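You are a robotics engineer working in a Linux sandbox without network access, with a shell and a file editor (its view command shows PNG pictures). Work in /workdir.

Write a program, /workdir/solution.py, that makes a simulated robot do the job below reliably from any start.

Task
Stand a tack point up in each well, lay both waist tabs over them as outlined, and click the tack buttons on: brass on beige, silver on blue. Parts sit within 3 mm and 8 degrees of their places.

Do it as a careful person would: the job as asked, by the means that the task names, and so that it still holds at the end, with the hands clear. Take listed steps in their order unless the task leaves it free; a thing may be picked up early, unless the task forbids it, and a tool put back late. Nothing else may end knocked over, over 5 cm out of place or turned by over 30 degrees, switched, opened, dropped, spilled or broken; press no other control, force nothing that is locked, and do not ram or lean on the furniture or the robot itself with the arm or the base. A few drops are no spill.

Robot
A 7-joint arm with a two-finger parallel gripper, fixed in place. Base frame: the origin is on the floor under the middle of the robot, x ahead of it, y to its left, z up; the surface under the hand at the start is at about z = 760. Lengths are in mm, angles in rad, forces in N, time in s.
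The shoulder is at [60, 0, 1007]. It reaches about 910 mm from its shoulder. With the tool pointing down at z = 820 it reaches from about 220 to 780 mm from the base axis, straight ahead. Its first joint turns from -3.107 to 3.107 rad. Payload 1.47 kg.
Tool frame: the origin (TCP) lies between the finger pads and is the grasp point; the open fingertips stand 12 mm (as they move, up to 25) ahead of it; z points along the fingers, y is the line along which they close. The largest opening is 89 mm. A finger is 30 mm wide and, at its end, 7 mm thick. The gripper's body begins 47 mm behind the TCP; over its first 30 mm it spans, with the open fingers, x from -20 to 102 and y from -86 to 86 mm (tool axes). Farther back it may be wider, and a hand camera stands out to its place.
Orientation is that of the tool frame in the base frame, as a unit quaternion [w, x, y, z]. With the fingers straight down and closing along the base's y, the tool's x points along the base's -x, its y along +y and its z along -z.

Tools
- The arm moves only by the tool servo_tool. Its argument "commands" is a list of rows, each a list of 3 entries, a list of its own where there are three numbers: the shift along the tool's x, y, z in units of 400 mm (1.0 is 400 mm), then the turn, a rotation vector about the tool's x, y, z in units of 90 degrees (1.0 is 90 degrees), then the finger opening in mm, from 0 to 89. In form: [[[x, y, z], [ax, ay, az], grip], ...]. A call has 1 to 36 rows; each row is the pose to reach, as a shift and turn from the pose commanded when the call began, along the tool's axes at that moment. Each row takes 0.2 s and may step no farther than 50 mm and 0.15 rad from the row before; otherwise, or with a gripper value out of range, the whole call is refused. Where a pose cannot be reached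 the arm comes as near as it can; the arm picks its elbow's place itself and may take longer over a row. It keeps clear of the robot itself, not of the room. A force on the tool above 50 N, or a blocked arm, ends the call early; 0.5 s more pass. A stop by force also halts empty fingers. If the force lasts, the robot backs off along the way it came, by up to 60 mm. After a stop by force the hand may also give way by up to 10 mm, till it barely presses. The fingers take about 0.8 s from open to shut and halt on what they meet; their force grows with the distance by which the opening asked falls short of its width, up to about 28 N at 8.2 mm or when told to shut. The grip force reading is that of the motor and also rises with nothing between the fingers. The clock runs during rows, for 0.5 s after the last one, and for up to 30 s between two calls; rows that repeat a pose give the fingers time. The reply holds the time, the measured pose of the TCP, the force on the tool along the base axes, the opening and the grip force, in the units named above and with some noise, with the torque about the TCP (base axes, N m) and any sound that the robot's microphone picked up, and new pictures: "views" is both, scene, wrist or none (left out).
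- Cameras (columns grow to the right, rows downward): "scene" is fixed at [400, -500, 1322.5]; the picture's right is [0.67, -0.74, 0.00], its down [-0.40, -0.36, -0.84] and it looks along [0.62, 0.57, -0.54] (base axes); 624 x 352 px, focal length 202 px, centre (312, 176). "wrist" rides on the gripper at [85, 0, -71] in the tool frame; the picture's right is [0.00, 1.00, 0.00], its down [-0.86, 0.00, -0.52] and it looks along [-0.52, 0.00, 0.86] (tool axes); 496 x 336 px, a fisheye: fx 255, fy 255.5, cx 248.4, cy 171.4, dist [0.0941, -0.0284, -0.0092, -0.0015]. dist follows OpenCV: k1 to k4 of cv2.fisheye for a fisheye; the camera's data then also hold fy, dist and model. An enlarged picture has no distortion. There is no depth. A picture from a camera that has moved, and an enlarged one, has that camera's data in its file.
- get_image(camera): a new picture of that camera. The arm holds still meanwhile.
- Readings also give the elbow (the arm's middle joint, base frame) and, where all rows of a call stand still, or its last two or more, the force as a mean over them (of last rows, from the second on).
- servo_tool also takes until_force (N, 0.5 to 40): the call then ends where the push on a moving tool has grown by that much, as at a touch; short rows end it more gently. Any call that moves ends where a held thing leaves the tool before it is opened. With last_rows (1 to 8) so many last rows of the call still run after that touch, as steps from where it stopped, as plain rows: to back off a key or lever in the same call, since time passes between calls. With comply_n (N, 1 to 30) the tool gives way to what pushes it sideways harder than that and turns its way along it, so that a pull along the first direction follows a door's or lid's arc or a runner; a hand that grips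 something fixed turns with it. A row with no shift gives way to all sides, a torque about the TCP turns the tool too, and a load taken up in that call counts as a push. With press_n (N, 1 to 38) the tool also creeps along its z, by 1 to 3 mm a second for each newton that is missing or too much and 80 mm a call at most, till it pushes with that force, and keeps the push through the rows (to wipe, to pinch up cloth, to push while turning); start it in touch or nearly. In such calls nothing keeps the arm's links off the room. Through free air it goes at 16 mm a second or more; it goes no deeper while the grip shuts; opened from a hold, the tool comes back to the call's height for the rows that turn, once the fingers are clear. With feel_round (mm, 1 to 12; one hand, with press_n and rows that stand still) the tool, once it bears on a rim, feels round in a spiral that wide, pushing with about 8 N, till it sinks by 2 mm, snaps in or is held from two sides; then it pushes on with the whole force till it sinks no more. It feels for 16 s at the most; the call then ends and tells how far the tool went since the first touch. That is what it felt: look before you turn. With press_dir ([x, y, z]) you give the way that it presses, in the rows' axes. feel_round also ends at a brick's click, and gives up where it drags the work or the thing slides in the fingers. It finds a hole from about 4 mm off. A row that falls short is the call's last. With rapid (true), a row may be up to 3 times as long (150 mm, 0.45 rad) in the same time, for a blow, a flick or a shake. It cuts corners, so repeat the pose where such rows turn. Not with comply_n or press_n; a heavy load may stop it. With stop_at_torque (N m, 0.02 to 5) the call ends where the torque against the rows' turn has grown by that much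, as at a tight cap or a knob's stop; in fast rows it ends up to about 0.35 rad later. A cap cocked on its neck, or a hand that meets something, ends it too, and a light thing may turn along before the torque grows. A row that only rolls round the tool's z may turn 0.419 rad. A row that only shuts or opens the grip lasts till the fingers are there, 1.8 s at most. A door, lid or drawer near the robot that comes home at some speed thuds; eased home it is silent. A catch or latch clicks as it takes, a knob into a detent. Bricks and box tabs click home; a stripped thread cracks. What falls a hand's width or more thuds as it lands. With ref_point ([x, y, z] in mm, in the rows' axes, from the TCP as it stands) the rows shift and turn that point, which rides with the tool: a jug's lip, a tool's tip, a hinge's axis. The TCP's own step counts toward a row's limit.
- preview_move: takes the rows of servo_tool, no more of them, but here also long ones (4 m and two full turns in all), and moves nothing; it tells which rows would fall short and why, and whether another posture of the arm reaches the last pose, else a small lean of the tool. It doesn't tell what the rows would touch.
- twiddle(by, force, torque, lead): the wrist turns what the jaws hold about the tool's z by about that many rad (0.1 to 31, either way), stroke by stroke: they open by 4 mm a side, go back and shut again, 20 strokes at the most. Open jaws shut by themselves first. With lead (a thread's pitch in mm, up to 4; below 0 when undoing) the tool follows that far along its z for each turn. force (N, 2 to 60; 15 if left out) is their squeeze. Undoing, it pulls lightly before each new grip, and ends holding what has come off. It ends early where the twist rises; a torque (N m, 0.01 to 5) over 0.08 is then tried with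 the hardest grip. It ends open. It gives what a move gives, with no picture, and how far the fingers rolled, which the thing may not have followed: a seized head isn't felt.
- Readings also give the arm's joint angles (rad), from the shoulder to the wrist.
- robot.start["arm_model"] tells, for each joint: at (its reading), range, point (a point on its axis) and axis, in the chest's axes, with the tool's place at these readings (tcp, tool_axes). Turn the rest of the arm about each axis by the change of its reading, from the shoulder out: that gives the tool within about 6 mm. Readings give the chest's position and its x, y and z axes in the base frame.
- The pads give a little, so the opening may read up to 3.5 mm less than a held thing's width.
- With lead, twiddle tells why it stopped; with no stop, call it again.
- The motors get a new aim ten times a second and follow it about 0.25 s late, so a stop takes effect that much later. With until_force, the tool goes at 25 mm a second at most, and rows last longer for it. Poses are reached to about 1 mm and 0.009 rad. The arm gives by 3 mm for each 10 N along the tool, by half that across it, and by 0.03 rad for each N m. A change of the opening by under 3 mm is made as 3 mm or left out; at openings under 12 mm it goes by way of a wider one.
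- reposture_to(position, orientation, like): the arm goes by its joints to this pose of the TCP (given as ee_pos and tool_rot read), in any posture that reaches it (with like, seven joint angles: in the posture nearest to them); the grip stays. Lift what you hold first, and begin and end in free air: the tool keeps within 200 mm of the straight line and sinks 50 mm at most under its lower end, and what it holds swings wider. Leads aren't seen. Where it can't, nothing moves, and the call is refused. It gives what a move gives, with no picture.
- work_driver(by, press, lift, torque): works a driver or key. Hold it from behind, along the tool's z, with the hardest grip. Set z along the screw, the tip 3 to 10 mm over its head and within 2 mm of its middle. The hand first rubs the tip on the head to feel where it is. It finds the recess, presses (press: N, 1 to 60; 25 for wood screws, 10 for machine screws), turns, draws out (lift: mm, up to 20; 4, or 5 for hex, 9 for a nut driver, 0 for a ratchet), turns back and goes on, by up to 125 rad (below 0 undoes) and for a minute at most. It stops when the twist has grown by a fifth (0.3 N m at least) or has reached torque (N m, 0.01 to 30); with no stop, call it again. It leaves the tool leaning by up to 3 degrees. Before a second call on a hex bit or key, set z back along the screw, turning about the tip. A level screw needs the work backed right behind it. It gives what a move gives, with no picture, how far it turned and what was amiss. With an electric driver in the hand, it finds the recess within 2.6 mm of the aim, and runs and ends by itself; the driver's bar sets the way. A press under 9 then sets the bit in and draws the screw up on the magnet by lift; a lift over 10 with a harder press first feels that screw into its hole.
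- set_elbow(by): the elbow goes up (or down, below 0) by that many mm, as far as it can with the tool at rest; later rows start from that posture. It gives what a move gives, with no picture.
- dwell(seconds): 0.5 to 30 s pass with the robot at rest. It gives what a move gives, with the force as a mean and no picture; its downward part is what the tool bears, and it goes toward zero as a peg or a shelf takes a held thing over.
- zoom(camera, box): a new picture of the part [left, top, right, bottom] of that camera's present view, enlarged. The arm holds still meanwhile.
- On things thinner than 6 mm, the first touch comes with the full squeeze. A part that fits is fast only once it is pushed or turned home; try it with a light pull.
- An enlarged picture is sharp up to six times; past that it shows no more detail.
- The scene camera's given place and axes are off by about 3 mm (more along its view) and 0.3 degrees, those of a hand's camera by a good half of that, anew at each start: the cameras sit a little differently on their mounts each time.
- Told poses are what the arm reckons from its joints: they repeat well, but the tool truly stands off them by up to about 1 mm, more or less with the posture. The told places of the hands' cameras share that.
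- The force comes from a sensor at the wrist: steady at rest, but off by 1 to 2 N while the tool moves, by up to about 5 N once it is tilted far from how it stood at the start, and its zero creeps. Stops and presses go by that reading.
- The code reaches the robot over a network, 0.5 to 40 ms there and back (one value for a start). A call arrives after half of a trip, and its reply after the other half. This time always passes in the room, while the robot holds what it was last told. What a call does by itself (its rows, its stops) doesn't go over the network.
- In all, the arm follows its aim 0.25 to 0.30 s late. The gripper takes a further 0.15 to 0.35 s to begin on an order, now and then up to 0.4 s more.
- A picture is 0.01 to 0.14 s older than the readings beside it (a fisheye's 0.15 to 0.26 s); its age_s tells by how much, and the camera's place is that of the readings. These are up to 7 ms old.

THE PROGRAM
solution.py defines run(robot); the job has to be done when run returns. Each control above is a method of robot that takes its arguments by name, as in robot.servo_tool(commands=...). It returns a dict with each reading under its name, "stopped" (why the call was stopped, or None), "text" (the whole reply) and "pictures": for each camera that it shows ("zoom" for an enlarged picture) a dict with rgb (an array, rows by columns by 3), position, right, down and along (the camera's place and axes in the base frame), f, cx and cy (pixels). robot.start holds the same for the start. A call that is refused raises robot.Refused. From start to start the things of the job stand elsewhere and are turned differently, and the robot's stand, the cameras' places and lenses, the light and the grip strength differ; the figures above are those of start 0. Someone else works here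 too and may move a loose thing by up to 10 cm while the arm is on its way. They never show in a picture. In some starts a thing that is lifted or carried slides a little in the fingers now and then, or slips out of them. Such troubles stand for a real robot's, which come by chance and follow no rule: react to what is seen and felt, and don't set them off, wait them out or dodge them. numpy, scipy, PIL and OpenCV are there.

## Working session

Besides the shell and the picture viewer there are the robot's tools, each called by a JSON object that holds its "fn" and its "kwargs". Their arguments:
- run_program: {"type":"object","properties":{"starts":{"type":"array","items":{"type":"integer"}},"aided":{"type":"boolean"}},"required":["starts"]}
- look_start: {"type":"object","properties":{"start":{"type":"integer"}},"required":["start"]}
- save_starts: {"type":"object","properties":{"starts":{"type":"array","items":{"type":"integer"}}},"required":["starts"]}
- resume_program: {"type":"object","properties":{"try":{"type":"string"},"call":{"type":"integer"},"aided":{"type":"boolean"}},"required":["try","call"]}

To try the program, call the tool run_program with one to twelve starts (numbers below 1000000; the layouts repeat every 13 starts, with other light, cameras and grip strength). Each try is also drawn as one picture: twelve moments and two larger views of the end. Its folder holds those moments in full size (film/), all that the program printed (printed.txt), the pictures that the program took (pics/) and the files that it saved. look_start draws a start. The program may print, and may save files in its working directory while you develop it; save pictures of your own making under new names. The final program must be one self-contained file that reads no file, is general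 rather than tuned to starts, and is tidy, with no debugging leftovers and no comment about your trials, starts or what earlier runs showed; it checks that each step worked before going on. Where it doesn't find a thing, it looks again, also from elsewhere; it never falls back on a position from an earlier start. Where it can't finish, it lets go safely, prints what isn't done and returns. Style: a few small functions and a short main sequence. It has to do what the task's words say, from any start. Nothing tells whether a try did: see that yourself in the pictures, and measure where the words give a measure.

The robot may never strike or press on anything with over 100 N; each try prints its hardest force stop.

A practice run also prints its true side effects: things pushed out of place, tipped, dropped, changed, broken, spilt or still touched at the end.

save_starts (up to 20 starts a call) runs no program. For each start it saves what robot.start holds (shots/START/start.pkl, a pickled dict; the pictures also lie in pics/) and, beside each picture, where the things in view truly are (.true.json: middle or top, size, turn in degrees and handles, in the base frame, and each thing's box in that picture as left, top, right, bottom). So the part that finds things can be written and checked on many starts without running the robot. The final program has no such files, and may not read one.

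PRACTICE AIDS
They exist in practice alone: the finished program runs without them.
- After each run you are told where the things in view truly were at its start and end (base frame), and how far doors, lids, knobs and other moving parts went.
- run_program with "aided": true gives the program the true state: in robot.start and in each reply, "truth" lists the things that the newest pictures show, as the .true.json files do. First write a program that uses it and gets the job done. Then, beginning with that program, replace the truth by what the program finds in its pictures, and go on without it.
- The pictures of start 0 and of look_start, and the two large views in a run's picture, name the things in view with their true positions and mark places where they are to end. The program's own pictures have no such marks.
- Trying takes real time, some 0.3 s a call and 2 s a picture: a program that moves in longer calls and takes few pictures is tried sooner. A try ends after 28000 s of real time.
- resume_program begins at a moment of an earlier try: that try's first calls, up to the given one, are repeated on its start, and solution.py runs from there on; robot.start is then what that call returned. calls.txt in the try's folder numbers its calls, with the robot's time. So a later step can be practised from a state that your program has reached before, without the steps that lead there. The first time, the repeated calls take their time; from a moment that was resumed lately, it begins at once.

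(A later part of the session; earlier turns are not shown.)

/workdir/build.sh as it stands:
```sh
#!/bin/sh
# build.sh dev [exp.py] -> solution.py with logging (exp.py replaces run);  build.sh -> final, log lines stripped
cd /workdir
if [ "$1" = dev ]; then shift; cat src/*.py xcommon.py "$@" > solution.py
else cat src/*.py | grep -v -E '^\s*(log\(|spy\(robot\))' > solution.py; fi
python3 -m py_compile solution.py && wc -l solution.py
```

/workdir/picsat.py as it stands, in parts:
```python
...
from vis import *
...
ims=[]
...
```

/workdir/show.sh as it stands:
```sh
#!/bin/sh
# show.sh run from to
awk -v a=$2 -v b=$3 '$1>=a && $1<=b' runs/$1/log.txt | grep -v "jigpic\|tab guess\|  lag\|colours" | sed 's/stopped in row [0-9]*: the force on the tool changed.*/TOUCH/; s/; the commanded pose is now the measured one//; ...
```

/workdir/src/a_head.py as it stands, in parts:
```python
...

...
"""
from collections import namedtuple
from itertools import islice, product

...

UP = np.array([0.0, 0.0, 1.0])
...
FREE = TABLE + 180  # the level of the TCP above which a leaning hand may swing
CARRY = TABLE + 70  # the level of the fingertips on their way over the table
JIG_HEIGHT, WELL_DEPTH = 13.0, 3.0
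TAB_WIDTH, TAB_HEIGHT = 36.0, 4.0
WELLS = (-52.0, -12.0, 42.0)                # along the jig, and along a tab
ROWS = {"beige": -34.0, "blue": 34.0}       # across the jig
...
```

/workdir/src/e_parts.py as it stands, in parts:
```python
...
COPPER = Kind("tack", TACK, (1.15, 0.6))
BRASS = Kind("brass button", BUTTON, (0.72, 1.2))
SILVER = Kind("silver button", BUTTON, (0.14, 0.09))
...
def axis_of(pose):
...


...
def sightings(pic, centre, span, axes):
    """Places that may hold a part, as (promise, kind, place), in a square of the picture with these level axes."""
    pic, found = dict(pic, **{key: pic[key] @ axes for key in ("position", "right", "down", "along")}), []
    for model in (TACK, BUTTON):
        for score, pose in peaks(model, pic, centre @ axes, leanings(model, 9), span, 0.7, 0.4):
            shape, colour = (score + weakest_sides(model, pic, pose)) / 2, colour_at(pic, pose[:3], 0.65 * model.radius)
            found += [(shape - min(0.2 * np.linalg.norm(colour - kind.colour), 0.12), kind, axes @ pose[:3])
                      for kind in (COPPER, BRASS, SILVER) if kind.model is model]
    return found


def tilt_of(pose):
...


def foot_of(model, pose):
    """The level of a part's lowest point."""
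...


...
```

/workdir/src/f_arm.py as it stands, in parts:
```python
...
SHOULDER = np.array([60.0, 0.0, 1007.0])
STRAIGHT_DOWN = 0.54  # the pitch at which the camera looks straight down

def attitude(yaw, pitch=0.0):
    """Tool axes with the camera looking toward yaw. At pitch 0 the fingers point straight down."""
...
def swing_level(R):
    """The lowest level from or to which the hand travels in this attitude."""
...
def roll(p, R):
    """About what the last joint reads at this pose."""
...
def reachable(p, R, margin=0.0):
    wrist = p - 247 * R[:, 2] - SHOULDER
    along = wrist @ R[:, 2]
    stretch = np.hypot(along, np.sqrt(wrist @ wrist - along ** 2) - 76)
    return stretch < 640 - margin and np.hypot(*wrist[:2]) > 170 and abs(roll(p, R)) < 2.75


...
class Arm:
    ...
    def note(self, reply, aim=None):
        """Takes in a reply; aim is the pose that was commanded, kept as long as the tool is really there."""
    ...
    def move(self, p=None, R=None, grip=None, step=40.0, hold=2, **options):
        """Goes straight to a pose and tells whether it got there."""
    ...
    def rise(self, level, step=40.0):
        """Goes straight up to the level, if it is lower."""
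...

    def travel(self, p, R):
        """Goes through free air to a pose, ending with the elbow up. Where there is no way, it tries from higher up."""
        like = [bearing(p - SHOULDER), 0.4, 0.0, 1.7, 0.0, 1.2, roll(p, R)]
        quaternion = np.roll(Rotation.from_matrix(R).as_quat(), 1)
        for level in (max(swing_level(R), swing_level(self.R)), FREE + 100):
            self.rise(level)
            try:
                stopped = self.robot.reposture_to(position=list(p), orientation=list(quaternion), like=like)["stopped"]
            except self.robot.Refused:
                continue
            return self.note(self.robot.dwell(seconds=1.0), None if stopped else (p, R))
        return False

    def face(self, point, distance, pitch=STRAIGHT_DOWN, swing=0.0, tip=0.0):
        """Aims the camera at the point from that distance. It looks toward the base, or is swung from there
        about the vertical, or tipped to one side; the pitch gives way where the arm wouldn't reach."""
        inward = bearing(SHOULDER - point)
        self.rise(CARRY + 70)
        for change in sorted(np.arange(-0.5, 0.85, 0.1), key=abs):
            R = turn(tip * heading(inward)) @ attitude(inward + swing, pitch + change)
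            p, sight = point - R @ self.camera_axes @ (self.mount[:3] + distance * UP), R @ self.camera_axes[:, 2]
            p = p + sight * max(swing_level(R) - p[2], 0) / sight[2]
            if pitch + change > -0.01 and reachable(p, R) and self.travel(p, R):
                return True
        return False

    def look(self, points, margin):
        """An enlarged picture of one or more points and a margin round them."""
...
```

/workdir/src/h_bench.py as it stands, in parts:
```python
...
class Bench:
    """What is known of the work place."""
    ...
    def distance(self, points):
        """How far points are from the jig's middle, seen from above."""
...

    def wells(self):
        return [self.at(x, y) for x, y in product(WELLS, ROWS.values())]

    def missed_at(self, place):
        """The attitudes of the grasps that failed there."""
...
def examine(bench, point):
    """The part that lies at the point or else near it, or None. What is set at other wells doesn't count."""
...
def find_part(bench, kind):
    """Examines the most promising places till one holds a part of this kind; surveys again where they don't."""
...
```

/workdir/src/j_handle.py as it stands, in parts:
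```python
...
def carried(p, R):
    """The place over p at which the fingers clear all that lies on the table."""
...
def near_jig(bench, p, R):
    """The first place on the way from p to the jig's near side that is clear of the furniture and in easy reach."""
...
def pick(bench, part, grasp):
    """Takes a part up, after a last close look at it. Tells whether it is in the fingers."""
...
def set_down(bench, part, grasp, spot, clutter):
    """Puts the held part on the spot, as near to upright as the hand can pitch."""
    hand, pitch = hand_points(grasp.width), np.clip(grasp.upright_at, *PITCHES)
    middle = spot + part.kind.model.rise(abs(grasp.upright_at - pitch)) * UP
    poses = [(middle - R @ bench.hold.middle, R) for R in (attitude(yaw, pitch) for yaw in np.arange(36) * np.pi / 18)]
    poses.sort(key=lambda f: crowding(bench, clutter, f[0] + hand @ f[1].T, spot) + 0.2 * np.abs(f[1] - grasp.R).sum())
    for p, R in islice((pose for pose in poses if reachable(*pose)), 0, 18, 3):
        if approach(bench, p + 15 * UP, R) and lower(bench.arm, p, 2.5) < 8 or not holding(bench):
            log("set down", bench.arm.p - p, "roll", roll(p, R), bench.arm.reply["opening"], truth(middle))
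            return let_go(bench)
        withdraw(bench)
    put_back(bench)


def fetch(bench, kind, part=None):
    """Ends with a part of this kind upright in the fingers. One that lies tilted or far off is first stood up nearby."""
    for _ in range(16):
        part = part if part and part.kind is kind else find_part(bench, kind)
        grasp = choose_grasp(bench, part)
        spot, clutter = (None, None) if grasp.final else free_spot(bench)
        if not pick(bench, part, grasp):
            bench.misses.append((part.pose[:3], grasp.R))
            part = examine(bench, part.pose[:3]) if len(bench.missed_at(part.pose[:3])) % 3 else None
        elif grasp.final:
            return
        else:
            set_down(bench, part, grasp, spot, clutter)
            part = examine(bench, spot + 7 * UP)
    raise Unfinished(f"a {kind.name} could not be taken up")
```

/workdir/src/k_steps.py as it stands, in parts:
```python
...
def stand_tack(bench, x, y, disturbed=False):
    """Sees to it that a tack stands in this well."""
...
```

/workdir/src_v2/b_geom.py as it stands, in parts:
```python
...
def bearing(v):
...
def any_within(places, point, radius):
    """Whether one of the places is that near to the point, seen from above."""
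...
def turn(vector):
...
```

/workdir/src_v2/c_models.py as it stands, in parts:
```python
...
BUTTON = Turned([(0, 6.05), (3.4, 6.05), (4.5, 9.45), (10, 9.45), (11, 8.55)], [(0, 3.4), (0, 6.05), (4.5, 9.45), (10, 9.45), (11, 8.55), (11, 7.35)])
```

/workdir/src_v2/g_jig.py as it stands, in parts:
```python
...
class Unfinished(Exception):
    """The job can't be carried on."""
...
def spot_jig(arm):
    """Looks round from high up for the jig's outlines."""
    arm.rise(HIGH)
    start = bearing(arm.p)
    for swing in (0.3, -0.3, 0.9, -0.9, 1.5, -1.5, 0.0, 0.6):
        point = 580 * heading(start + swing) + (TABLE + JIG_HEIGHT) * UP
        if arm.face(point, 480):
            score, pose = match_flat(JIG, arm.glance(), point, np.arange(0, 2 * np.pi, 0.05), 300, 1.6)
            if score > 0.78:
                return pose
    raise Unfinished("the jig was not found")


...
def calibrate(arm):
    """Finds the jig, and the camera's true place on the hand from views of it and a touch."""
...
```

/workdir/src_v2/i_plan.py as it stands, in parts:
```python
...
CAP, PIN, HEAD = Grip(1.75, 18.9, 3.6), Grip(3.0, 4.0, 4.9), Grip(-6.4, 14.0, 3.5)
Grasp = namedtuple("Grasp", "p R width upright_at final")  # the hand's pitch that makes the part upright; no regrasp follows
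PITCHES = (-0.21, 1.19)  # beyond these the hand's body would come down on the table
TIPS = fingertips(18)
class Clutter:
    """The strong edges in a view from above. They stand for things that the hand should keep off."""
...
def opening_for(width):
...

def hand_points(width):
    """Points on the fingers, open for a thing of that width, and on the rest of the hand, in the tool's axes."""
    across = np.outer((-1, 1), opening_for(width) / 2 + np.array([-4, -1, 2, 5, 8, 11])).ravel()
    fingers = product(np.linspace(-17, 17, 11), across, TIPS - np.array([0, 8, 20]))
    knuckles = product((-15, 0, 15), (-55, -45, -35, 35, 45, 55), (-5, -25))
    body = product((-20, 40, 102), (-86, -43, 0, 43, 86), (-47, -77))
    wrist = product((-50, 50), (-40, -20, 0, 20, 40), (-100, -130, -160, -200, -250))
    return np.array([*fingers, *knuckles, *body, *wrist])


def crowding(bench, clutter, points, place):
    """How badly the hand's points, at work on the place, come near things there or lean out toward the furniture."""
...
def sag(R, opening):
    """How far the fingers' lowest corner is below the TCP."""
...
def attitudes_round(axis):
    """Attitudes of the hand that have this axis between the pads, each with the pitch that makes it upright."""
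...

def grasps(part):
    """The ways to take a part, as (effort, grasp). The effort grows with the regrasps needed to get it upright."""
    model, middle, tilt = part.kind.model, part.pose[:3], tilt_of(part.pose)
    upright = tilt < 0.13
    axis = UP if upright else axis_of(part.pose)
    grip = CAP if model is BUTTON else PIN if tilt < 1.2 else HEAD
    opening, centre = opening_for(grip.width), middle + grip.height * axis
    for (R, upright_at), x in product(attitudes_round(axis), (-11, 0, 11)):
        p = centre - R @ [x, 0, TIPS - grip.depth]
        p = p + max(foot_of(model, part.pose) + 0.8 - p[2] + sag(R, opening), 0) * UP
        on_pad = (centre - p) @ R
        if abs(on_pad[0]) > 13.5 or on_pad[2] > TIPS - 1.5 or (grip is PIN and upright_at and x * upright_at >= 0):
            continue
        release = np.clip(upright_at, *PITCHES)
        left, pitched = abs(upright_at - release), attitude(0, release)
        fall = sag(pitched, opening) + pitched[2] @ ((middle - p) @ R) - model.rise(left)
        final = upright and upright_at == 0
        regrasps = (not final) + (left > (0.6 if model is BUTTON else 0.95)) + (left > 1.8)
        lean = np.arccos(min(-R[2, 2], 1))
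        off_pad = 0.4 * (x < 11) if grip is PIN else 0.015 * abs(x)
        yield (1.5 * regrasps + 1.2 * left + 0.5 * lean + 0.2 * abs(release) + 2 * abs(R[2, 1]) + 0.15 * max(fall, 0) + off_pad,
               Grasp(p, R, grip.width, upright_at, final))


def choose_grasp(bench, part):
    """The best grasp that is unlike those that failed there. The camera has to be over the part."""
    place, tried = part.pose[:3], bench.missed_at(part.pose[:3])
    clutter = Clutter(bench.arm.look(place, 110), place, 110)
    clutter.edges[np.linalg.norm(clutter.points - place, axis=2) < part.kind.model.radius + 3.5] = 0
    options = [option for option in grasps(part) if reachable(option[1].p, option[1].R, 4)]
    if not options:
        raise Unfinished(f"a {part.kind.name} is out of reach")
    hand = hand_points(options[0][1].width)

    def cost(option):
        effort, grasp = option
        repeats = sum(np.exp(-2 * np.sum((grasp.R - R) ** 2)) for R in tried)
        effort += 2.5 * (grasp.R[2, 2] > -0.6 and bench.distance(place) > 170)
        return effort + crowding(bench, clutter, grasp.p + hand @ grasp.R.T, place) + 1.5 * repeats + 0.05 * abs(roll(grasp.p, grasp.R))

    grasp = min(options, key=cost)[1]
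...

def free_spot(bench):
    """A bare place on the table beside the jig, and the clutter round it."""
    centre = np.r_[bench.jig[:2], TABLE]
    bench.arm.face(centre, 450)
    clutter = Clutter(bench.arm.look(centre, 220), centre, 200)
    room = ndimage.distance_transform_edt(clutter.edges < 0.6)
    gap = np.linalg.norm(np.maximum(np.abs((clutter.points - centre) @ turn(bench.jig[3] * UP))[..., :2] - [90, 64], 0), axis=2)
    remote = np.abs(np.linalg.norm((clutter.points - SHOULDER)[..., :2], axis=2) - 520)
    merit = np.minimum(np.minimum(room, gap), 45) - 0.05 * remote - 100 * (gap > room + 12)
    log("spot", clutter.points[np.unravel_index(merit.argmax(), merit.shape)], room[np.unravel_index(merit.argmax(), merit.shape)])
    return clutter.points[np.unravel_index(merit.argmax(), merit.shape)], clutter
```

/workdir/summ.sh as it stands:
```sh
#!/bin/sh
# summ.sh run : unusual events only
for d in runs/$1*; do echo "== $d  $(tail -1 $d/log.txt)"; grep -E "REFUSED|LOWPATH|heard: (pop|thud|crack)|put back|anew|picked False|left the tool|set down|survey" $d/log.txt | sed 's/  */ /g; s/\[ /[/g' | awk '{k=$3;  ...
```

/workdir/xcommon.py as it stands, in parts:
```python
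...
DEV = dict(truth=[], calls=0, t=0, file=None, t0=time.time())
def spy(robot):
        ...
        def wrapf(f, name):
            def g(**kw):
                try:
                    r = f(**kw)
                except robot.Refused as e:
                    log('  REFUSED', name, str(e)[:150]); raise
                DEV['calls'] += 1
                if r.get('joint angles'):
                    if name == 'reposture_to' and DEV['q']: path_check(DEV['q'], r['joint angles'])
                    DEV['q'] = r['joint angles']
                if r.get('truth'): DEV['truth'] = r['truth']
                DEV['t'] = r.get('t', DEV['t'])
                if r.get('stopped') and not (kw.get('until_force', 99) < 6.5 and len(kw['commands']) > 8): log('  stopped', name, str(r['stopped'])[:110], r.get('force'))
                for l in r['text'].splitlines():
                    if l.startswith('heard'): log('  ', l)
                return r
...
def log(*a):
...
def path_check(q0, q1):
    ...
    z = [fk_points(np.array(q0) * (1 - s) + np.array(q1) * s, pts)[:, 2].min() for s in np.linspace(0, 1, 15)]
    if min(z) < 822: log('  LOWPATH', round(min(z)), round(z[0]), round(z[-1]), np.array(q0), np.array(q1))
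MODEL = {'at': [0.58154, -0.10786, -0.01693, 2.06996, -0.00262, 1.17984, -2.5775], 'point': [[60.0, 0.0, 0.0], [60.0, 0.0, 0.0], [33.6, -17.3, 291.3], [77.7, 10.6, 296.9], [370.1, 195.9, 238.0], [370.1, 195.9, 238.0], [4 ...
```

```bash
cd /workdir && python3 - <<'EOF'
def sub(path, old, new):
    s = open(path).read(); assert s.count(old) == 1, (path, old, s.count(old)); open(path, 'w').write(s.replace(old, new))

sub('src/g_jig.py', '''    for swing in (0.3, -0.3, 0.9, -0.9, 1.5, -1.5, 0.0, 0.6):
        point = 580 * heading''', '''    for swing in (0.3, 0.0, -0.3, 0.6, -0.6, 0.9, -0.9, 1.3, -1.3):
        point = 540 * heading''')

# sightings that another kind explains better count less
sub('src/e_parts.py', '''                      for kind in (COPPER, BRASS, SILVER) if kind.model is model]
    return found
''', '''                      for kind in (COPPER, BRASS, SILVER) if kind.model is model]
    rivals = [max(promise for promise, _, other in found if any_within([other], place, 10)) for _, _, place in found]
    return [(promise - (rival - promise) / 2, kind, place) for (promise, kind, place), rival in zip(found, rivals)]
''')

sub('src/h_bench.py', '''    def wells(self):''', '''    def gap(self, points):
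        """How far points are outside the jig's body, seen from above."""
        local = (points - self.jig[:3]) @ turn(self.jig[3] * UP)
        return np.linalg.norm(np.maximum(np.abs(local[..., :2]) - JIG_HALF, 0), axis=-1)

    def wells(self):''')
sub('src/a_head.py', 'JIG_HEIGHT, WELL_DEPTH = 13.0, 3.0\n', 'JIG_HALF, JIG_HEIGHT, WELL_DEPTH = (90.0, 64.0), 13.0, 3.0\n')

s = open('src/i_plan.py').read()
a, b = s.index('def grasps(part)'), s.index('def free_spot')
s = s[:a] + '''def grasps(part):
    """The ways to take a part across its axis, as (effort, grasp). The effort grows with the regrasps still needed."""
    model, middle, tilt = part.kind.model, part.pose[:3], tilt_of(part.pose)
    upright = tilt < 0.13
    axis = UP if upright else axis_of(part.pose)
    grip = CAP if model is BUTTON else PIN if tilt < 1.2 else HEAD
    opening, centre = opening_for(grip.width), middle + grip.height * axis
    for (R, upright_at), x in product(attitudes_round(axis), (-11, 0, 11)):
        p = centre - R @ [x, 0, TIPS - grip.depth]
        p = p + max(foot_of(model, part.pose) + 0.8 - p[2] + sag(R, opening), 0) * UP
        on_pad = (centre - p) @ R
        if abs(on_pad[0]) > 13.5 or on_pad[2] > TIPS - 1.5 or (grip is PIN and upright_at and x * upright_at >= 0):
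            continue
        release = np.clip(upright_at, *PITCHES)
        left, pitched = abs(upright_at - release), attitude(0, release)
        fall = sag(pitched, opening) + pitched[2] @ ((middle - p) @ R) - model.rise(left)
        final = upright and upright_at == 0
        regrasps = (not final) + (left > (0.6 if model is BUTTON else 0.95)) + (left > 1.8)
        lean = np.arccos(min(-R[2, 2], 1))
        off_pad = 0.4 * (x < 11) if grip is PIN else 0.015 * abs(x)
        yield (1.5 * regrasps + 1.2 * left + 0.5 * lean + 0.2 * abs(release) + 2 * abs(R[2, 1]) + 0.15 * max(fall, 0) + off_pad,
               Grasp(p, R, grip.width, release, left, final))


def pinches(part):
    """Grasps along a leaning part's axis, by its top. They only serve to take it out of a tight place."""
    model, tilt = part.kind.model, tilt_of(part.pose)
    points, level = model(part.pose, SHOULDER, False)[0], foot_of(model, part.pose) + 9.5
    top = points[points[:, 2] > level]
    for yaw, x in product((np.pi / 2, -np.pi / 2) if np.sin(tilt) > 0.4 else (), (-11, 0, 11)):
        R = attitude(bearing(axis_of(part.pose)) + yaw)
        centre = R @ ((top @ R).min(0) + (top @ R).max(0)) / 2
        yield Grasp(np.r_[(centre - x * R[:, 0])[:2], level + TIPS], R, BUTTON.height if model is BUTTON else 3.3, 0.0, tilt, False)


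def choose_grasp(bench, part):
    """The best grasp that is unlike those that failed there. The camera has to be over the part."""
    place, tried = part.pose[:3], bench.missed_at(part.pose[:3])
    clutter = Clutter(bench.arm.look(place, 110), place, 110)
    clutter.edges[np.linalg.norm(clutter.points - place, axis=2) < part.kind.model.radius + 3.5] = 0
    clutter.edges[(bench.gap(clutter.points) == 0) & (bench.gap(place) > 0)] = 1
    options = list(grasps(part))
    options += [(min(effort for effort, _ in options) + 2, pinch) for pinch in pinches(part)]
    options = [(effort, grasp) for effort, grasp in options if reachable(grasp.p, grasp.R, 4)]
    if not options:
        raise Unfinished(f"a {part.kind.name} is out of reach")

    def cost(option):
        effort, (p, R, width, *_) = option
        repeats = sum(np.exp(-2 * np.sum((R - other) ** 2)) + (R[:, 1] @ other[:, 1]) ** 16 for other in tried)
        effort += 2.5 * (R[2, 2] > -0.6 and bench.distance(place) > 170)
        return effort + crowding(bench, clutter, p + hand_points(width) @ R.T, place) + 0.8 * repeats + 0.05 * abs(roll(p, R))

    grasp = min(options, key=cost)[1]
    log("grasp", cost(min(options, key=cost)), min(options, key=cost)[0], "w", grasp.width, "pitch", np.degrees(np.arctan2(grasp.R[2, 0], -grasp.R[2, 2])), "rel", np.degrees(grasp.release), "left", np.degrees(grasp.left), "roll", roll(grasp.p, grasp.R), (place - grasp.p) @ grasp.R)
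    return grasp


''' + s[b:]
open('src/i_plan.py', 'w').write(s)
sub('src/i_plan.py', '''Grasp = namedtuple("Grasp", "p R width upright_at final")  # the hand's pitch that makes the part upright; no regrasp follows''',
 '''Grasp = namedtuple("Grasp", "p R width release left final")  # the pitch to set it down with; its tilt then; no regrasp follows''')
sub('src/i_plan.py', '''    gap = np.linalg.norm(np.maximum(np.abs((clutter.points - centre) @ turn(bench.jig[3] * UP))[..., :2] - [90, 64], 0), axis=2)
''', '''    gap = bench.gap(clutter.points)
''')
sub('src/i_plan.py', 'def hand_points(width):', '@lru_cache\ndef hand_points(width):')
sub('src/a_head.py', 'from itertools', 'from functools import lru_cache\nfrom itertools')
sub('src/j_handle.py', '''    hand, pitch = hand_points(grasp.width), np.clip(grasp.upright_at, *PITCHES)
    middle = spot + part.kind.model.rise(abs(grasp.upright_at - pitch)) * UP
    poses = [(middle - R @ bench.hold.middle, R) for R in (attitude(yaw, pitch) for yaw in np.arange(36) * np.pi / 18)]
''', '''    hand, middle = hand_points(grasp.width), spot + part.kind.model.rise(grasp.left) * UP
    poses = [(middle - R @ bench.hold.middle, R) for R in (attitude(yaw, grasp.release) for yaw in np.arange(36) * np.pi / 18)]
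''')
sub('src/j_handle.py', '''            part = examine(bench, part.pose[:3]) if len(bench.missed_at(part.pose[:3])) % 3 else None
''', '''            bench.sightings.append((0.6, kind, part.pose[:3]))
            part = examine(bench, part.pose[:3]) if len(bench.missed_at(part.pose[:3])) % 3 else None
''')
# dev: refusals with joints and target
sub('xcommon.py', "log('  REFUSED', name, str(e)[:150]); raise", "log('  REFUSED', name, str(e)[9:40], np.array(DEV['q'] or []), DEV['arm'].p.round(), np.round(kw.get('position', [])), np.array(kw.get('orientation', [])).round(3).tolist(), np.round(kw.get('like', [0])[-1], 2)); raise")
EOF
cat > expR.py <<'EOF'

_run = run
def run(robot):
    if robot.start['t'] > 1:
        r = robot.dwell(seconds=0.5); r['pictures'] = robot.get_image(camera='wrist')['pictures']
        robot.start = r
    _run(robot)
EOF
cat > exp13.py <<'EOF'

def run(robot):
    r = robot.dwell(seconds=0.5); r['pictures'] = robot.get_image(camera='wrist')['pictures']
    robot.start = r; spy(robot)
    bench = Bench(Arm(robot)); arm = bench.arm; DEV.update(arm=arm)
    bench.jig = calibrate(arm)
    bench.sightings = [(1, COPPER, np.array([484, 557, 767.]))]
    try: stand_tack(bench, WELLS[2], ROWS['blue'])
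    except Unfinished as e: print(e)
EOF
./build.sh dev exp13.py; sed -n '540,566p' runs/020_start47/calls.txt | tr '\n' ';'
```

```text
1263 solution.py
540 863.1 s zoom;541 866.4 s reposture_to;542 867.9 s dwell;543 867.9 s zoom;544 869.9 s zoom;545 871.8 s zoom;546 874.0 s zoom;547 877.2 s reposture_to;548 878.8 s dwell;549 878.8 s zoom;550 880.8 s zoom;551 882.9 s zoom;552 885.0 s zoom;553 888.9 s reposture_to;554 890.4 s dwell;555 890.5 s zoom;556 892.6 s zoom;557 894.6 s zoom;558 896.6 s zoom;559 900.0 s reposture_to;560 901.5 s dwell;561 901.5 s zoom;562 903.5 s zoom;563 905.3 s zoom;564 907.4 s zoom;565 911.2 s servo_tool;566 913.8 s reposture_to;
```

```bash
cd /workdir && python3 - <<'EOF'
def sub(path, old, new):
    s = open(path).read(); assert s.count(old) == 1, (path, old, s.count(old)); open(path, 'w').write(s.replace(old, new))
s = open('src/j_handle.py').read()
s = s[:s.index('def fetch')] + '''def fetch(bench, kind, part=None):
    """Ends with a part of this kind upright in the fingers. One that lies tilted or far off is first stood up nearby."""
    for _ in range(20):
        part = part if part and part.kind is kind else find_part(bench, kind)
        place, grasp = part.pose[:3], choose_grasp(bench, part)
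        spot, clutter = (None, None) if grasp.final else free_spot(bench)
        if pick(bench, part, grasp):
            if grasp.final:
                return
            set_down(bench, part, grasp, spot, clutter)
            part = examine(bench, spot + 7 * UP)
        else:
            bench.misses.append((place, grasp.R))
            part = examine(bench, place)
            if part and len(bench.missed_at(place)) % 3 == 0:
                bench.sightings.append((0.6, part.kind, part.pose[:3]))
                part = None
    raise Unfinished(f"a {kind.name} could not be taken up")
'''
open('src/j_handle.py','w').write(s)
EOF
./build.sh dev exp13.py; sed -n '466,476p' runs/020_start47/calls.txt | tr '\n' ';'
```

```text
1265 solution.py
466 740.2 s dwell;467 742.2 s servo_tool;468 744.3 s servo_tool;469 745.5 s servo_tool;470 746.3 s reposture_to;471 747.8 s dwell;472 747.8 s zoom;473 748.0 s zoom;474 750.2 s servo_tool;475 751.5 s servo_tool;476 752.7 s servo_tool;
```

{"fn": "resume_program", "kwargs": {"try": "020_start47", "call": 476, "aided": true}}

```text
start 47: the program ran to its end; ended at 1012 s after 158 calls; force stops 0; side effects: none; picture: runs/021_start47/film.png
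truly, at the start (base frame, mm): button jig middle [374.0, 590.0, 766.0], turned -46.0 degrees; beige waist tab middle [219.0, 641.0, 774.0], turned 51.0 degrees; copper tack middle [317.0, 469.0, 767.0], turned 72.0 degrees; blue waist tab middle [163.0, 686.0, 774.0], turned 51.0 degrees; copper tack middle [235.0, 562.0, 767.0], turned -75.0 degrees; copper tack middle [461.0, 498.0, 773.0], turned -161.0 degrees; brass tack button middle [345.0, 441.0, 765.0], turned -10.0 degrees; brass tack button middle [261.0, 524.0, 765.0], turned 42.0 degrees; brass tack button middle [631.0, 436.0, 765.0], turned -168.0 degrees; silver tack button middle [443.0, 367.0, 771.0], turned 169.0 degrees; silver tack button middle [659.0, 464.0, 765.0], turned 136.0 degrees; silver tack button middle [548.0, 563.0, 765.0], turned 84.0 degrees; tab rest middle [189.0, 660.0, 766.0], turned -39.0 degrees; green button board middle [485.0, 436.0, 763.0], turned -45.0 degrees
truly, at the end (base frame, mm): button jig middle [374.0, 590.0, 766.0], turned -46.0 degrees; beige waist tab middle [219.0, 641.0, 774.0], turned 51.0 degrees; copper tack middle [427.0, 583.0, 778.0], turned 6.0 degrees; copper tack middle [390.0, 622.0, 778.0], turned -14.0 degrees; copper tack middle [342.0, 575.0, 778.0], turned -119.0 degrees; blue waist tab middle [163.0, 686.0, 774.0], turned 51.0 degrees; copper tack middle [379.0, 536.0, 778.0], turned -151.0 degrees; copper tack middle [362.0, 651.0, 778.0], turned 90.0 degrees; copper tack middle [313.0, 604.0, 778.0], turned 146.0 degrees; brass tack button middle [345.0, 441.0, 765.0], turned -10.0 degrees; brass tack button middle [261.0, 524.0, 765.0], turned 42.0 degrees; brass tack button middle [631.0, 436.0, 765.0], turned -168.0 degrees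; silver tack button middle [443.0, 367.0, 771.0], turned 169.0 degrees; silver tack button middle [659.0, 464.0, 765.0], turned 136.0 degrees; silver tack button middle [548.0, 563.0, 765.0], turned 84.0 degrees; denim patch middle [421.0, 729.0, 763.0], its own corners [[368.0, 714.0, 761.0], [432.0, 685.0, 761.0], [471.0, 743.0, 761.0], [409.0, 771.0, 761.0]], 100% lying open
truly, parts that move: sliders drawer slides from 0 (shut) to 110 (open) mm: 0 at the start, 0 to 0 on the way, 0 at the end
```

```bash
cd /workdir; ./show.sh 021_start47 0 200 | grep -v "jig "
```

```text
 20 783 LOWPATH 822 865 822 [1.09 0.72 -0.07 1.23 0.05 1.19 2.04] [1.07 0.82 0.02 1.19 -0.02 1.14 0.01]
 24 795 cal [-0.81 0.27 1.87] [-0.01 0.05 -0.11] [374.5 589.32 772.95 5.49] 0.06 772.94
 25 795 LOWPATH 821 821 831 [1.06 0.81 0.03 1.2 -0.03 1.13 0.02] [1.02 0.92 -0.02 0.99 0.02 1.23 0.23]
 28 798 upright 15 -inf 0.43 [0.07 0.03 0. ] T:none #2
 28 798 try tack 1 [484. 557.]
 40 814 identify 0.71 0.29 tack [484.44 556.37 764.2 ] 118.05 [0.84 0.36] T:copper [-0.4 0.6 -0.2] tilt 116
 41 814 grasp 5.70 4.02 w 14.00 pitch 28.41 rel -12.03 left 77.97 roll 0.40 [-18.07 -0.22 22.74]
 44 820 spot [308.72 509.35 760. ] 36.77
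 50 832 near 0.82 [0.25 0.07 0. ] T:copper [-0.7 0.6 -0.2] tilt 116
 52 836 lower [0.07 2.02 9.51] TOUCH
 54 839 picked False 25.60
 64 852 identify 0.75 0.26 tack [484.48 556.36 763.94] 117.22 [0.87 0.37] T:copper [-0.5 0.6 0.1] tilt 116
 65 852 grasp 6.04 4.84 w 3.30 pitch 0.00 rel 0.00 left 117.22 roll -1.27 [10.99 -3.48 30.21]
 68 859 spot [308.72 509.35 760. ] 36.69
 74 868 near 0.76 [-0.14 0.37 0. ] T:copper [-0.3 0.3 0.1] tilt 116
 76 873 lower [0.33 0.3 0.06] 
 77 875 shut 3.20 [0.0, 0.0, 1.1]
 79 878 picked True 3.20
 84 890 lower [0.22 0.06 0.15] TOUCH
 84 890 set down [0.22 0.06 0.15] roll -1.00 3.20 T:copper [-1.7 -0.4 2.7] tilt 88
 98 909 identify 0.73 0.28 tack [305.01 507.57 764.4 ] 118.11 [1.37 0.56] T:copper [-1. 0.4 -0.4] tilt 115
 99 909 grasp 3.34 2.85 w 14.00 pitch -8.11 rel 68.18 left 41.82 roll -2.59 [-4.91 -0. 24.25]
 102 916 spot [244.72 571.35 760. ] 38.08
 108 926 near 0.66 [-0.64 0.01 0. ] T:copper [-0.4 0.4 -0.4] tilt 115
 110 931 lower [0.06 -0.05 0.09] 
 111 933 shut 13.60 [0.0, -0.2, 0.1]
 113 936 picked True 13.60
 118 948 stopped servo_tool stopped in row 3: the held thing left the tool [-0.4, -0.8, 0.4]
 118 948 set down [0.14 -0.12 15.35] roll -1.74 0.00 T:copper [18.3 -3.4 -2. ] tilt 0
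 123 956 LOWPATH 811 914 940 [0.54 1.07 0.67 1.01 0.51 1.69 -1.98] [1.24 -0.23 0.01 2.94 -0.01 -0.61 0.01]
 131 968 identify 0.17 0.08 tack [256.17 571.8 762.3 ] 118.58 [0.69 0.56] T:copper [6.8 -3.8 5.7] tilt 0
 131 968 identify 0.81 0.29 tack [263.69 567.56 767.81] 0.22 [1.36 0.61] T:copper [-0.7 0.4 0.2] tilt 0
 132 968 grasp 0.07 0.00 w 4.00 pitch 0.00 rel 0.00 left 0.00 roll 0.54 [11. 0. 23.1]
 138 985 near 0.82 [-0.38 0.11 0. ] T:copper [-0.3 0.3 0.2] tilt 0
 140 990 lower [0.42 -0.1 0.49] 
 141 992 shut 4.00 [-0.1, -0.4, -0.1]
 143 995 picked True 4.00
 147 998 upright 15 2.50 0.91 [0.52 -0.94 0. ] T:copper [-0.2 -0.8 -0.3] tilt 0 #4
 147 998 in hand [10.71 -0.28 23.6 ] [10.43 0.76 23.6 ] [10.71 0.76 23.25]
 149 1004 lower [0.22 -0.09 0.5 ] TOUCH
 156 1012 upright 15 -inf 0.88 [-0.05 -0.22 0. ] T:copper [-1.4 -0.1 0.5] tilt 0 #6
 156 1012 lean 0.49
```

```bash
cd /workdir && sed -i 's/(bench.gap(place) > 0)\] = 1/(bench.gap(place) > 0)] = 3/' src/i_plan.py && cat > exp14.py <<'EOF'

def run(robot):
    spy(robot); arm = Arm(robot); DEV.update(arm=arm); bench = Bench(arm); bench.jig = np.array([198, 473, 773, -0.05, 0, 0])
    P0 = np.array([360.4, 592.3, 855.]); R0 = min((attitude(y, 0.04) for y in np.arange(0, 6.28, .02)), key=lambda R: abs(roll(P0, R) - 2.44))
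    V0 = near_jig(bench, P0, R0); arm.move(grip=18); back = True
    for yaw in np.arange(18) * np.pi / 9:
        if back: print('back', arm.travel(V0, R0), np.array(arm.reply['joint angles']), V0)
        R = attitude(yaw, np.radians(60)); p = np.array([60.2, 531.9, 765.5]) - R @ [-12.6, .4, 23.7]
        via = near_jig(bench, carried(p, R), R)
        back = reachable(p, R) and arm.travel(via, R)
        print(round(np.degrees(yaw)), 'roll %.2f' % roll(via, R), reachable(p, R), via, back, np.array(arm.reply['joint angles']) if back else '')
        if not back and reachable(p, R):
            q = np.roll(Rotation.from_matrix(R).as_quat(), 1)
            try: r = robot.reposture_to(position=list(via), orientation=list(q)); print('   any:', np.array(r['joint angles'])); arm.note(r); back = True
            except robot.Refused as e: print('   any refused')
EOF
./build.sh dev exp14.py
```

```text
1271 solution.py
```

{"fn": "run_program", "kwargs": {"starts": [50], "aided": true}}

```text
start 50: the program ran to its end; ended at 150 s after 71 calls; force stops 0; side effects: none; picture: runs/022_start50/film.png
truly, at the start (base frame, mm): button jig middle [198.0, 473.0, 766.0], turned -3.0 degrees; beige waist tab middle [53.0, 449.0, 774.0], turned 98.0 degrees; copper tack middle [315.0, 472.0, 770.0], turned -107.0 degrees; copper tack middle [262.0, 348.0, 767.0], turned 59.0 degrees; blue waist tab middle [-18.0, 438.0, 774.0], turned 98.0 degrees; copper tack middle [449.0, 333.0, 767.0], turned 59.0 degrees; brass tack button middle [318.0, 597.0, 765.0], turned -99.0 degrees; brass tack button middle [480.0, 519.0, 765.0], turned 146.0 degrees; brass tack button middle [345.0, 362.0, 771.0], turned 153.0 degrees; silver tack button middle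 [364.0, 604.0, 769.0], turned 3.0 degrees; silver tack button middle [182.0, 347.0, 765.0], turned 56.0 degrees; silver tack button middle [328.0, 556.0, 769.0], turned -3.0 degrees; denim patch middle [133.0, 613.0, 763.0], its own corners [[106.0, 565.0, 761.0], [171.0, 590.0, 761.0], [158.0, 659.0, 761.0], [94.0, 635.0, 761.0]], 100% lying open; green button board middle [385.0, 451.0, 763.0], turned 0.0 degrees; twill facing strip middle [223.0, 672.0, 763.0], its own corners [[183.0, 573.0, 761.0], [240.0, 570.0, 761.0], [258.0, 770.0, 766.0], [202.0, 773.0, 761.0]], 100% lying open; tab rest middle [18.0, 440.0, 766.0], turned 8.0 degrees
truly, at the end (base frame, mm): button jig middle [198.0, 473.0, 766.0], turned -3.0 degrees; beige waist tab middle [53.0, 449.0, 774.0], turned 98.0 degrees; blue waist tab middle [-18.0, 438.0, 774.0], turned 98.0 degrees; tab rest middle [18.0, 440.0, 766.0], turned 8.0 degrees; denim patch middle [133.0, 613.0, 763.0], its own corners [[106.0, 565.0, 761.0], [171.0, 590.0, 761.0], [158.0, 659.0, 761.0], [94.0, 635.0, 761.0]], 100% lying open; twill pocket piece middle [4.0, 646.0, 761.0], its own corners [[-62.0, 573.0, 761.0], [64.0, 578.0, 761.0], [68.0, 714.0, 761.0], [-59.0, 709.0, 761.0]], 100% lying open; empty bobbin middle [115.0, 712.0, 770.0], turned 0.0 degrees; bobbin dish middle [130.0, 720.0, 769.0], turned 0.0 degrees; twill facing strip middle [223.0, 672.0, 763.0], its own corners [[183.0, 573.0, 761.0], [240.0, 570.0, 761.0], [258.0, 770.0, 766.0], [202.0, 773.0, 761.0]], 100% lying open; black bobbin middle [147.0, 730.0, 770.0], turned 0.0 degrees; calico test piece middle [3.0, 807.0, 761.0], its own corners [[-38.0, 723.0, 762.0], [57.0, 740.0, 761.0], [41.0, 887.0, 763.0], [-54.0, 870.0, 760.0]], 100%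 lying open; green button board middle [385.0, 451.0, 763.0], turned 0.0 degrees; pencil middle [427.0, 612.0, 764.0], turned 0.0 degrees; ruler middle [360.0, 780.0, 762.0], turned 3.0 degrees; lid middle [100.0, 935.0, 805.0], turned 0.0 degrees; thimbles drawer middle [277.0, 893.0, 845.0], slid to 0.0 (shut 0.0, open 110.0)
truly, parts that move: thimbles drawer slides from 0 (shut) to 110 (open) mm: 0 at the start, 0 to 0 on the way, 0 at the end
back True [ 1.23  0.61 -0.12  1.52  0.06  1.05  2.44] [322.11 550.32 855.  ]
0 roll -1.60 True [ 74.42 531.5  940.  ] True [ 0.81  0.56  0.45  1.68  0.74  1.45 -2.19]
back True [ 1.23  0.61 -0.13  1.52  0.05  1.04  2.44] [322.11 550.32 855.  ]
20 roll -1.95 True [ 73.7  536.39 940.  ] True [ 0.99  0.8   0.34  1.24  0.58  1.79 -2.23]
back True [ 1.23  0.61 -0.12  1.52  0.05  1.05  2.44] [322.11 550.32 855.  ]
40 roll -2.34 False [ 94.13 506.14 940.  ] False 
60 roll -2.90 False [172.79 386.6  940.  ] False 
80 roll 3.03 False [172.79 386.6  940.  ] False 
100 roll 2.75 False [151.73 415.88 940.  ] False 
120 roll 2.52 False [104.59 476.78 940.  ] False 
140 roll 2.26 False [ 67.16 519.24 940.  ] False 
160 roll 1.92 True [ 59.81 521.78 940.  ] False 
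   any: [ 1.91  0.7   0.02  1.35 -0.77  1.84  2.36]
back True [ 1.21  0.61 -0.1   1.52  0.04  1.05  2.45] [322.11 550.32 855.  ]
180 roll 1.58 True [ 56.33 520.41 940.  ] False 
   any: [ 1.91  0.47  0.07  1.72 -0.95  1.57  2.31]
back True [ 1.22  0.61 -0.11  1.52  0.04  1.05  2.45] [322.11 550.32 855.  ]
200 roll 1.23 True [ 56.99 515.92 940.  ] False 
   any: [ 1.85  0.25  0.12  2.06 -1.17  1.27  2.26]
back True [ 1.21  0.6  -0.09  1.52  0.03  1.05  2.46] [322.11 550.32 855.  ]
220 roll 0.88 True [ 56.62 514.71 940.  ] True [ 2.27  0.07 -0.39  2.31 -1.41  0.92  2.21]
back True [ 1.22  0.61 -0.11  1.52  0.04  1.05  2.44] [322.11 550.32 855.  ]
240 roll 0.53 True [ 55.19 517.06 940.  ] False 
   any: [ 1.57 -0.05  0.15  2.44 -1.84  0.59  2.27]
back True [ 1.21  0.6  -0.09  1.52  0.04  1.04  2.45] [322.11 550.32 855.  ]
260 roll 0.18 True [ 57.34 517.96 940.  ] False 
   any: [ 1.77  0.12  0.03  2.66  0.54 -0.73 -0.22]
back True [ 1.22  0.61 -0.11  1.52  0.04  1.05  2.45] [322.11 550.32 855.  ]
280 roll -0.18 True [ 62.28 517.82 940.  ] True [ 0.23  0.27  1.24  2.7  -0.18 -0.65 -0.22]
back True [ 1.21  0.61 -0.09  1.52  0.04  1.05  2.45] [322.11 550.32 855.  ]
300 roll -0.54 True [ 66.97 519.38 940.  ] True [-0.13  0.8   1.5   2.61 -0.25 -0.23 -0.79]
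back True [ 1.2   0.6  -0.09  1.53  0.03  1.04  2.46] [322.11 550.32 855.  ]
320 roll -0.89 True [ 70.84 522.45 940.  ] True [ 0.43  0.13  0.85  2.29  1.36  0.86 -2.2 ]
back True [ 1.22  0.61 -0.11  1.52  0.04  1.04  2.45] [322.11 550.32 855.  ]
340 roll -1.25 True [ 73.43 526.66 940.  ] True [ 0.53  0.36  0.72  2.03  0.96  1.09 -2.15]
```

```bash
cd /workdir && python3 - <<'EOF'
s = open('src/f_arm.py').read()
a, b = s.index('    def travel'), s.index('    def face')
s = s[:a] + '''    def travel(self, p, R):
        """Goes through free air to a pose, ending with the elbow up. Where there is no such way,
        it tries from higher up, and then in any posture."""
        usual = dict(like=[bearing(p - WRIST * R[:, 2] - SHOULDER), 0.4, 0.0, 1.7, 0.0, 1.2, roll(p, R)])
        quaternion = np.roll(Rotation.from_matrix(R).as_quat(), 1)
        for level, posture in ((max(swing_level(R), swing_level(self.R)), usual), (FREE + 100, usual), (FREE, {})):
            self.rise(level)
            try:
                stopped = self.robot.reposture_to(position=list(p), orientation=list(quaternion), **posture)["stopped"]
            except self.robot.Refused:
                continue
            return self.note(self.robot.dwell(seconds=1.0), None if stopped else (p, R))
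        return False

''' + s[b:]
s = s.replace('wrist = p - 247 * R[:, 2] - SHOULDER', 'wrist = p - WRIST * R[:, 2] - SHOULDER')
s = s.replace('STRAIGHT_DOWN = 0.54  # the pitch at which the camera looks straight down', 'WRIST = 247.0         # how far the wrist\'s joint is behind the TCP\nSTRAIGHT_DOWN = 0.54  # the pitch at which the camera looks straight down')
open('src/f_arm.py','w').write(s)
s = open('xcommon.py').read()
s = s.replace("if name == 'reposture_to' and DEV['q']: path_check", "if name == 'reposture_to' and 'like' not in kw: log('  ANYPOSTURE', np.array(r['joint angles']))\n                    if name == 'reposture_to' and DEV['q']: path_check").replace("if min(z) < 822", "if min(z) < 815")
open('xcommon.py','w').write(s)
EOF
sed -i 's/REFUSED|LOWPATH/REFUSED|ANYPOSTURE|LOWPATH/' summ.sh
./build.sh dev
```

```text
1259 solution.py
```

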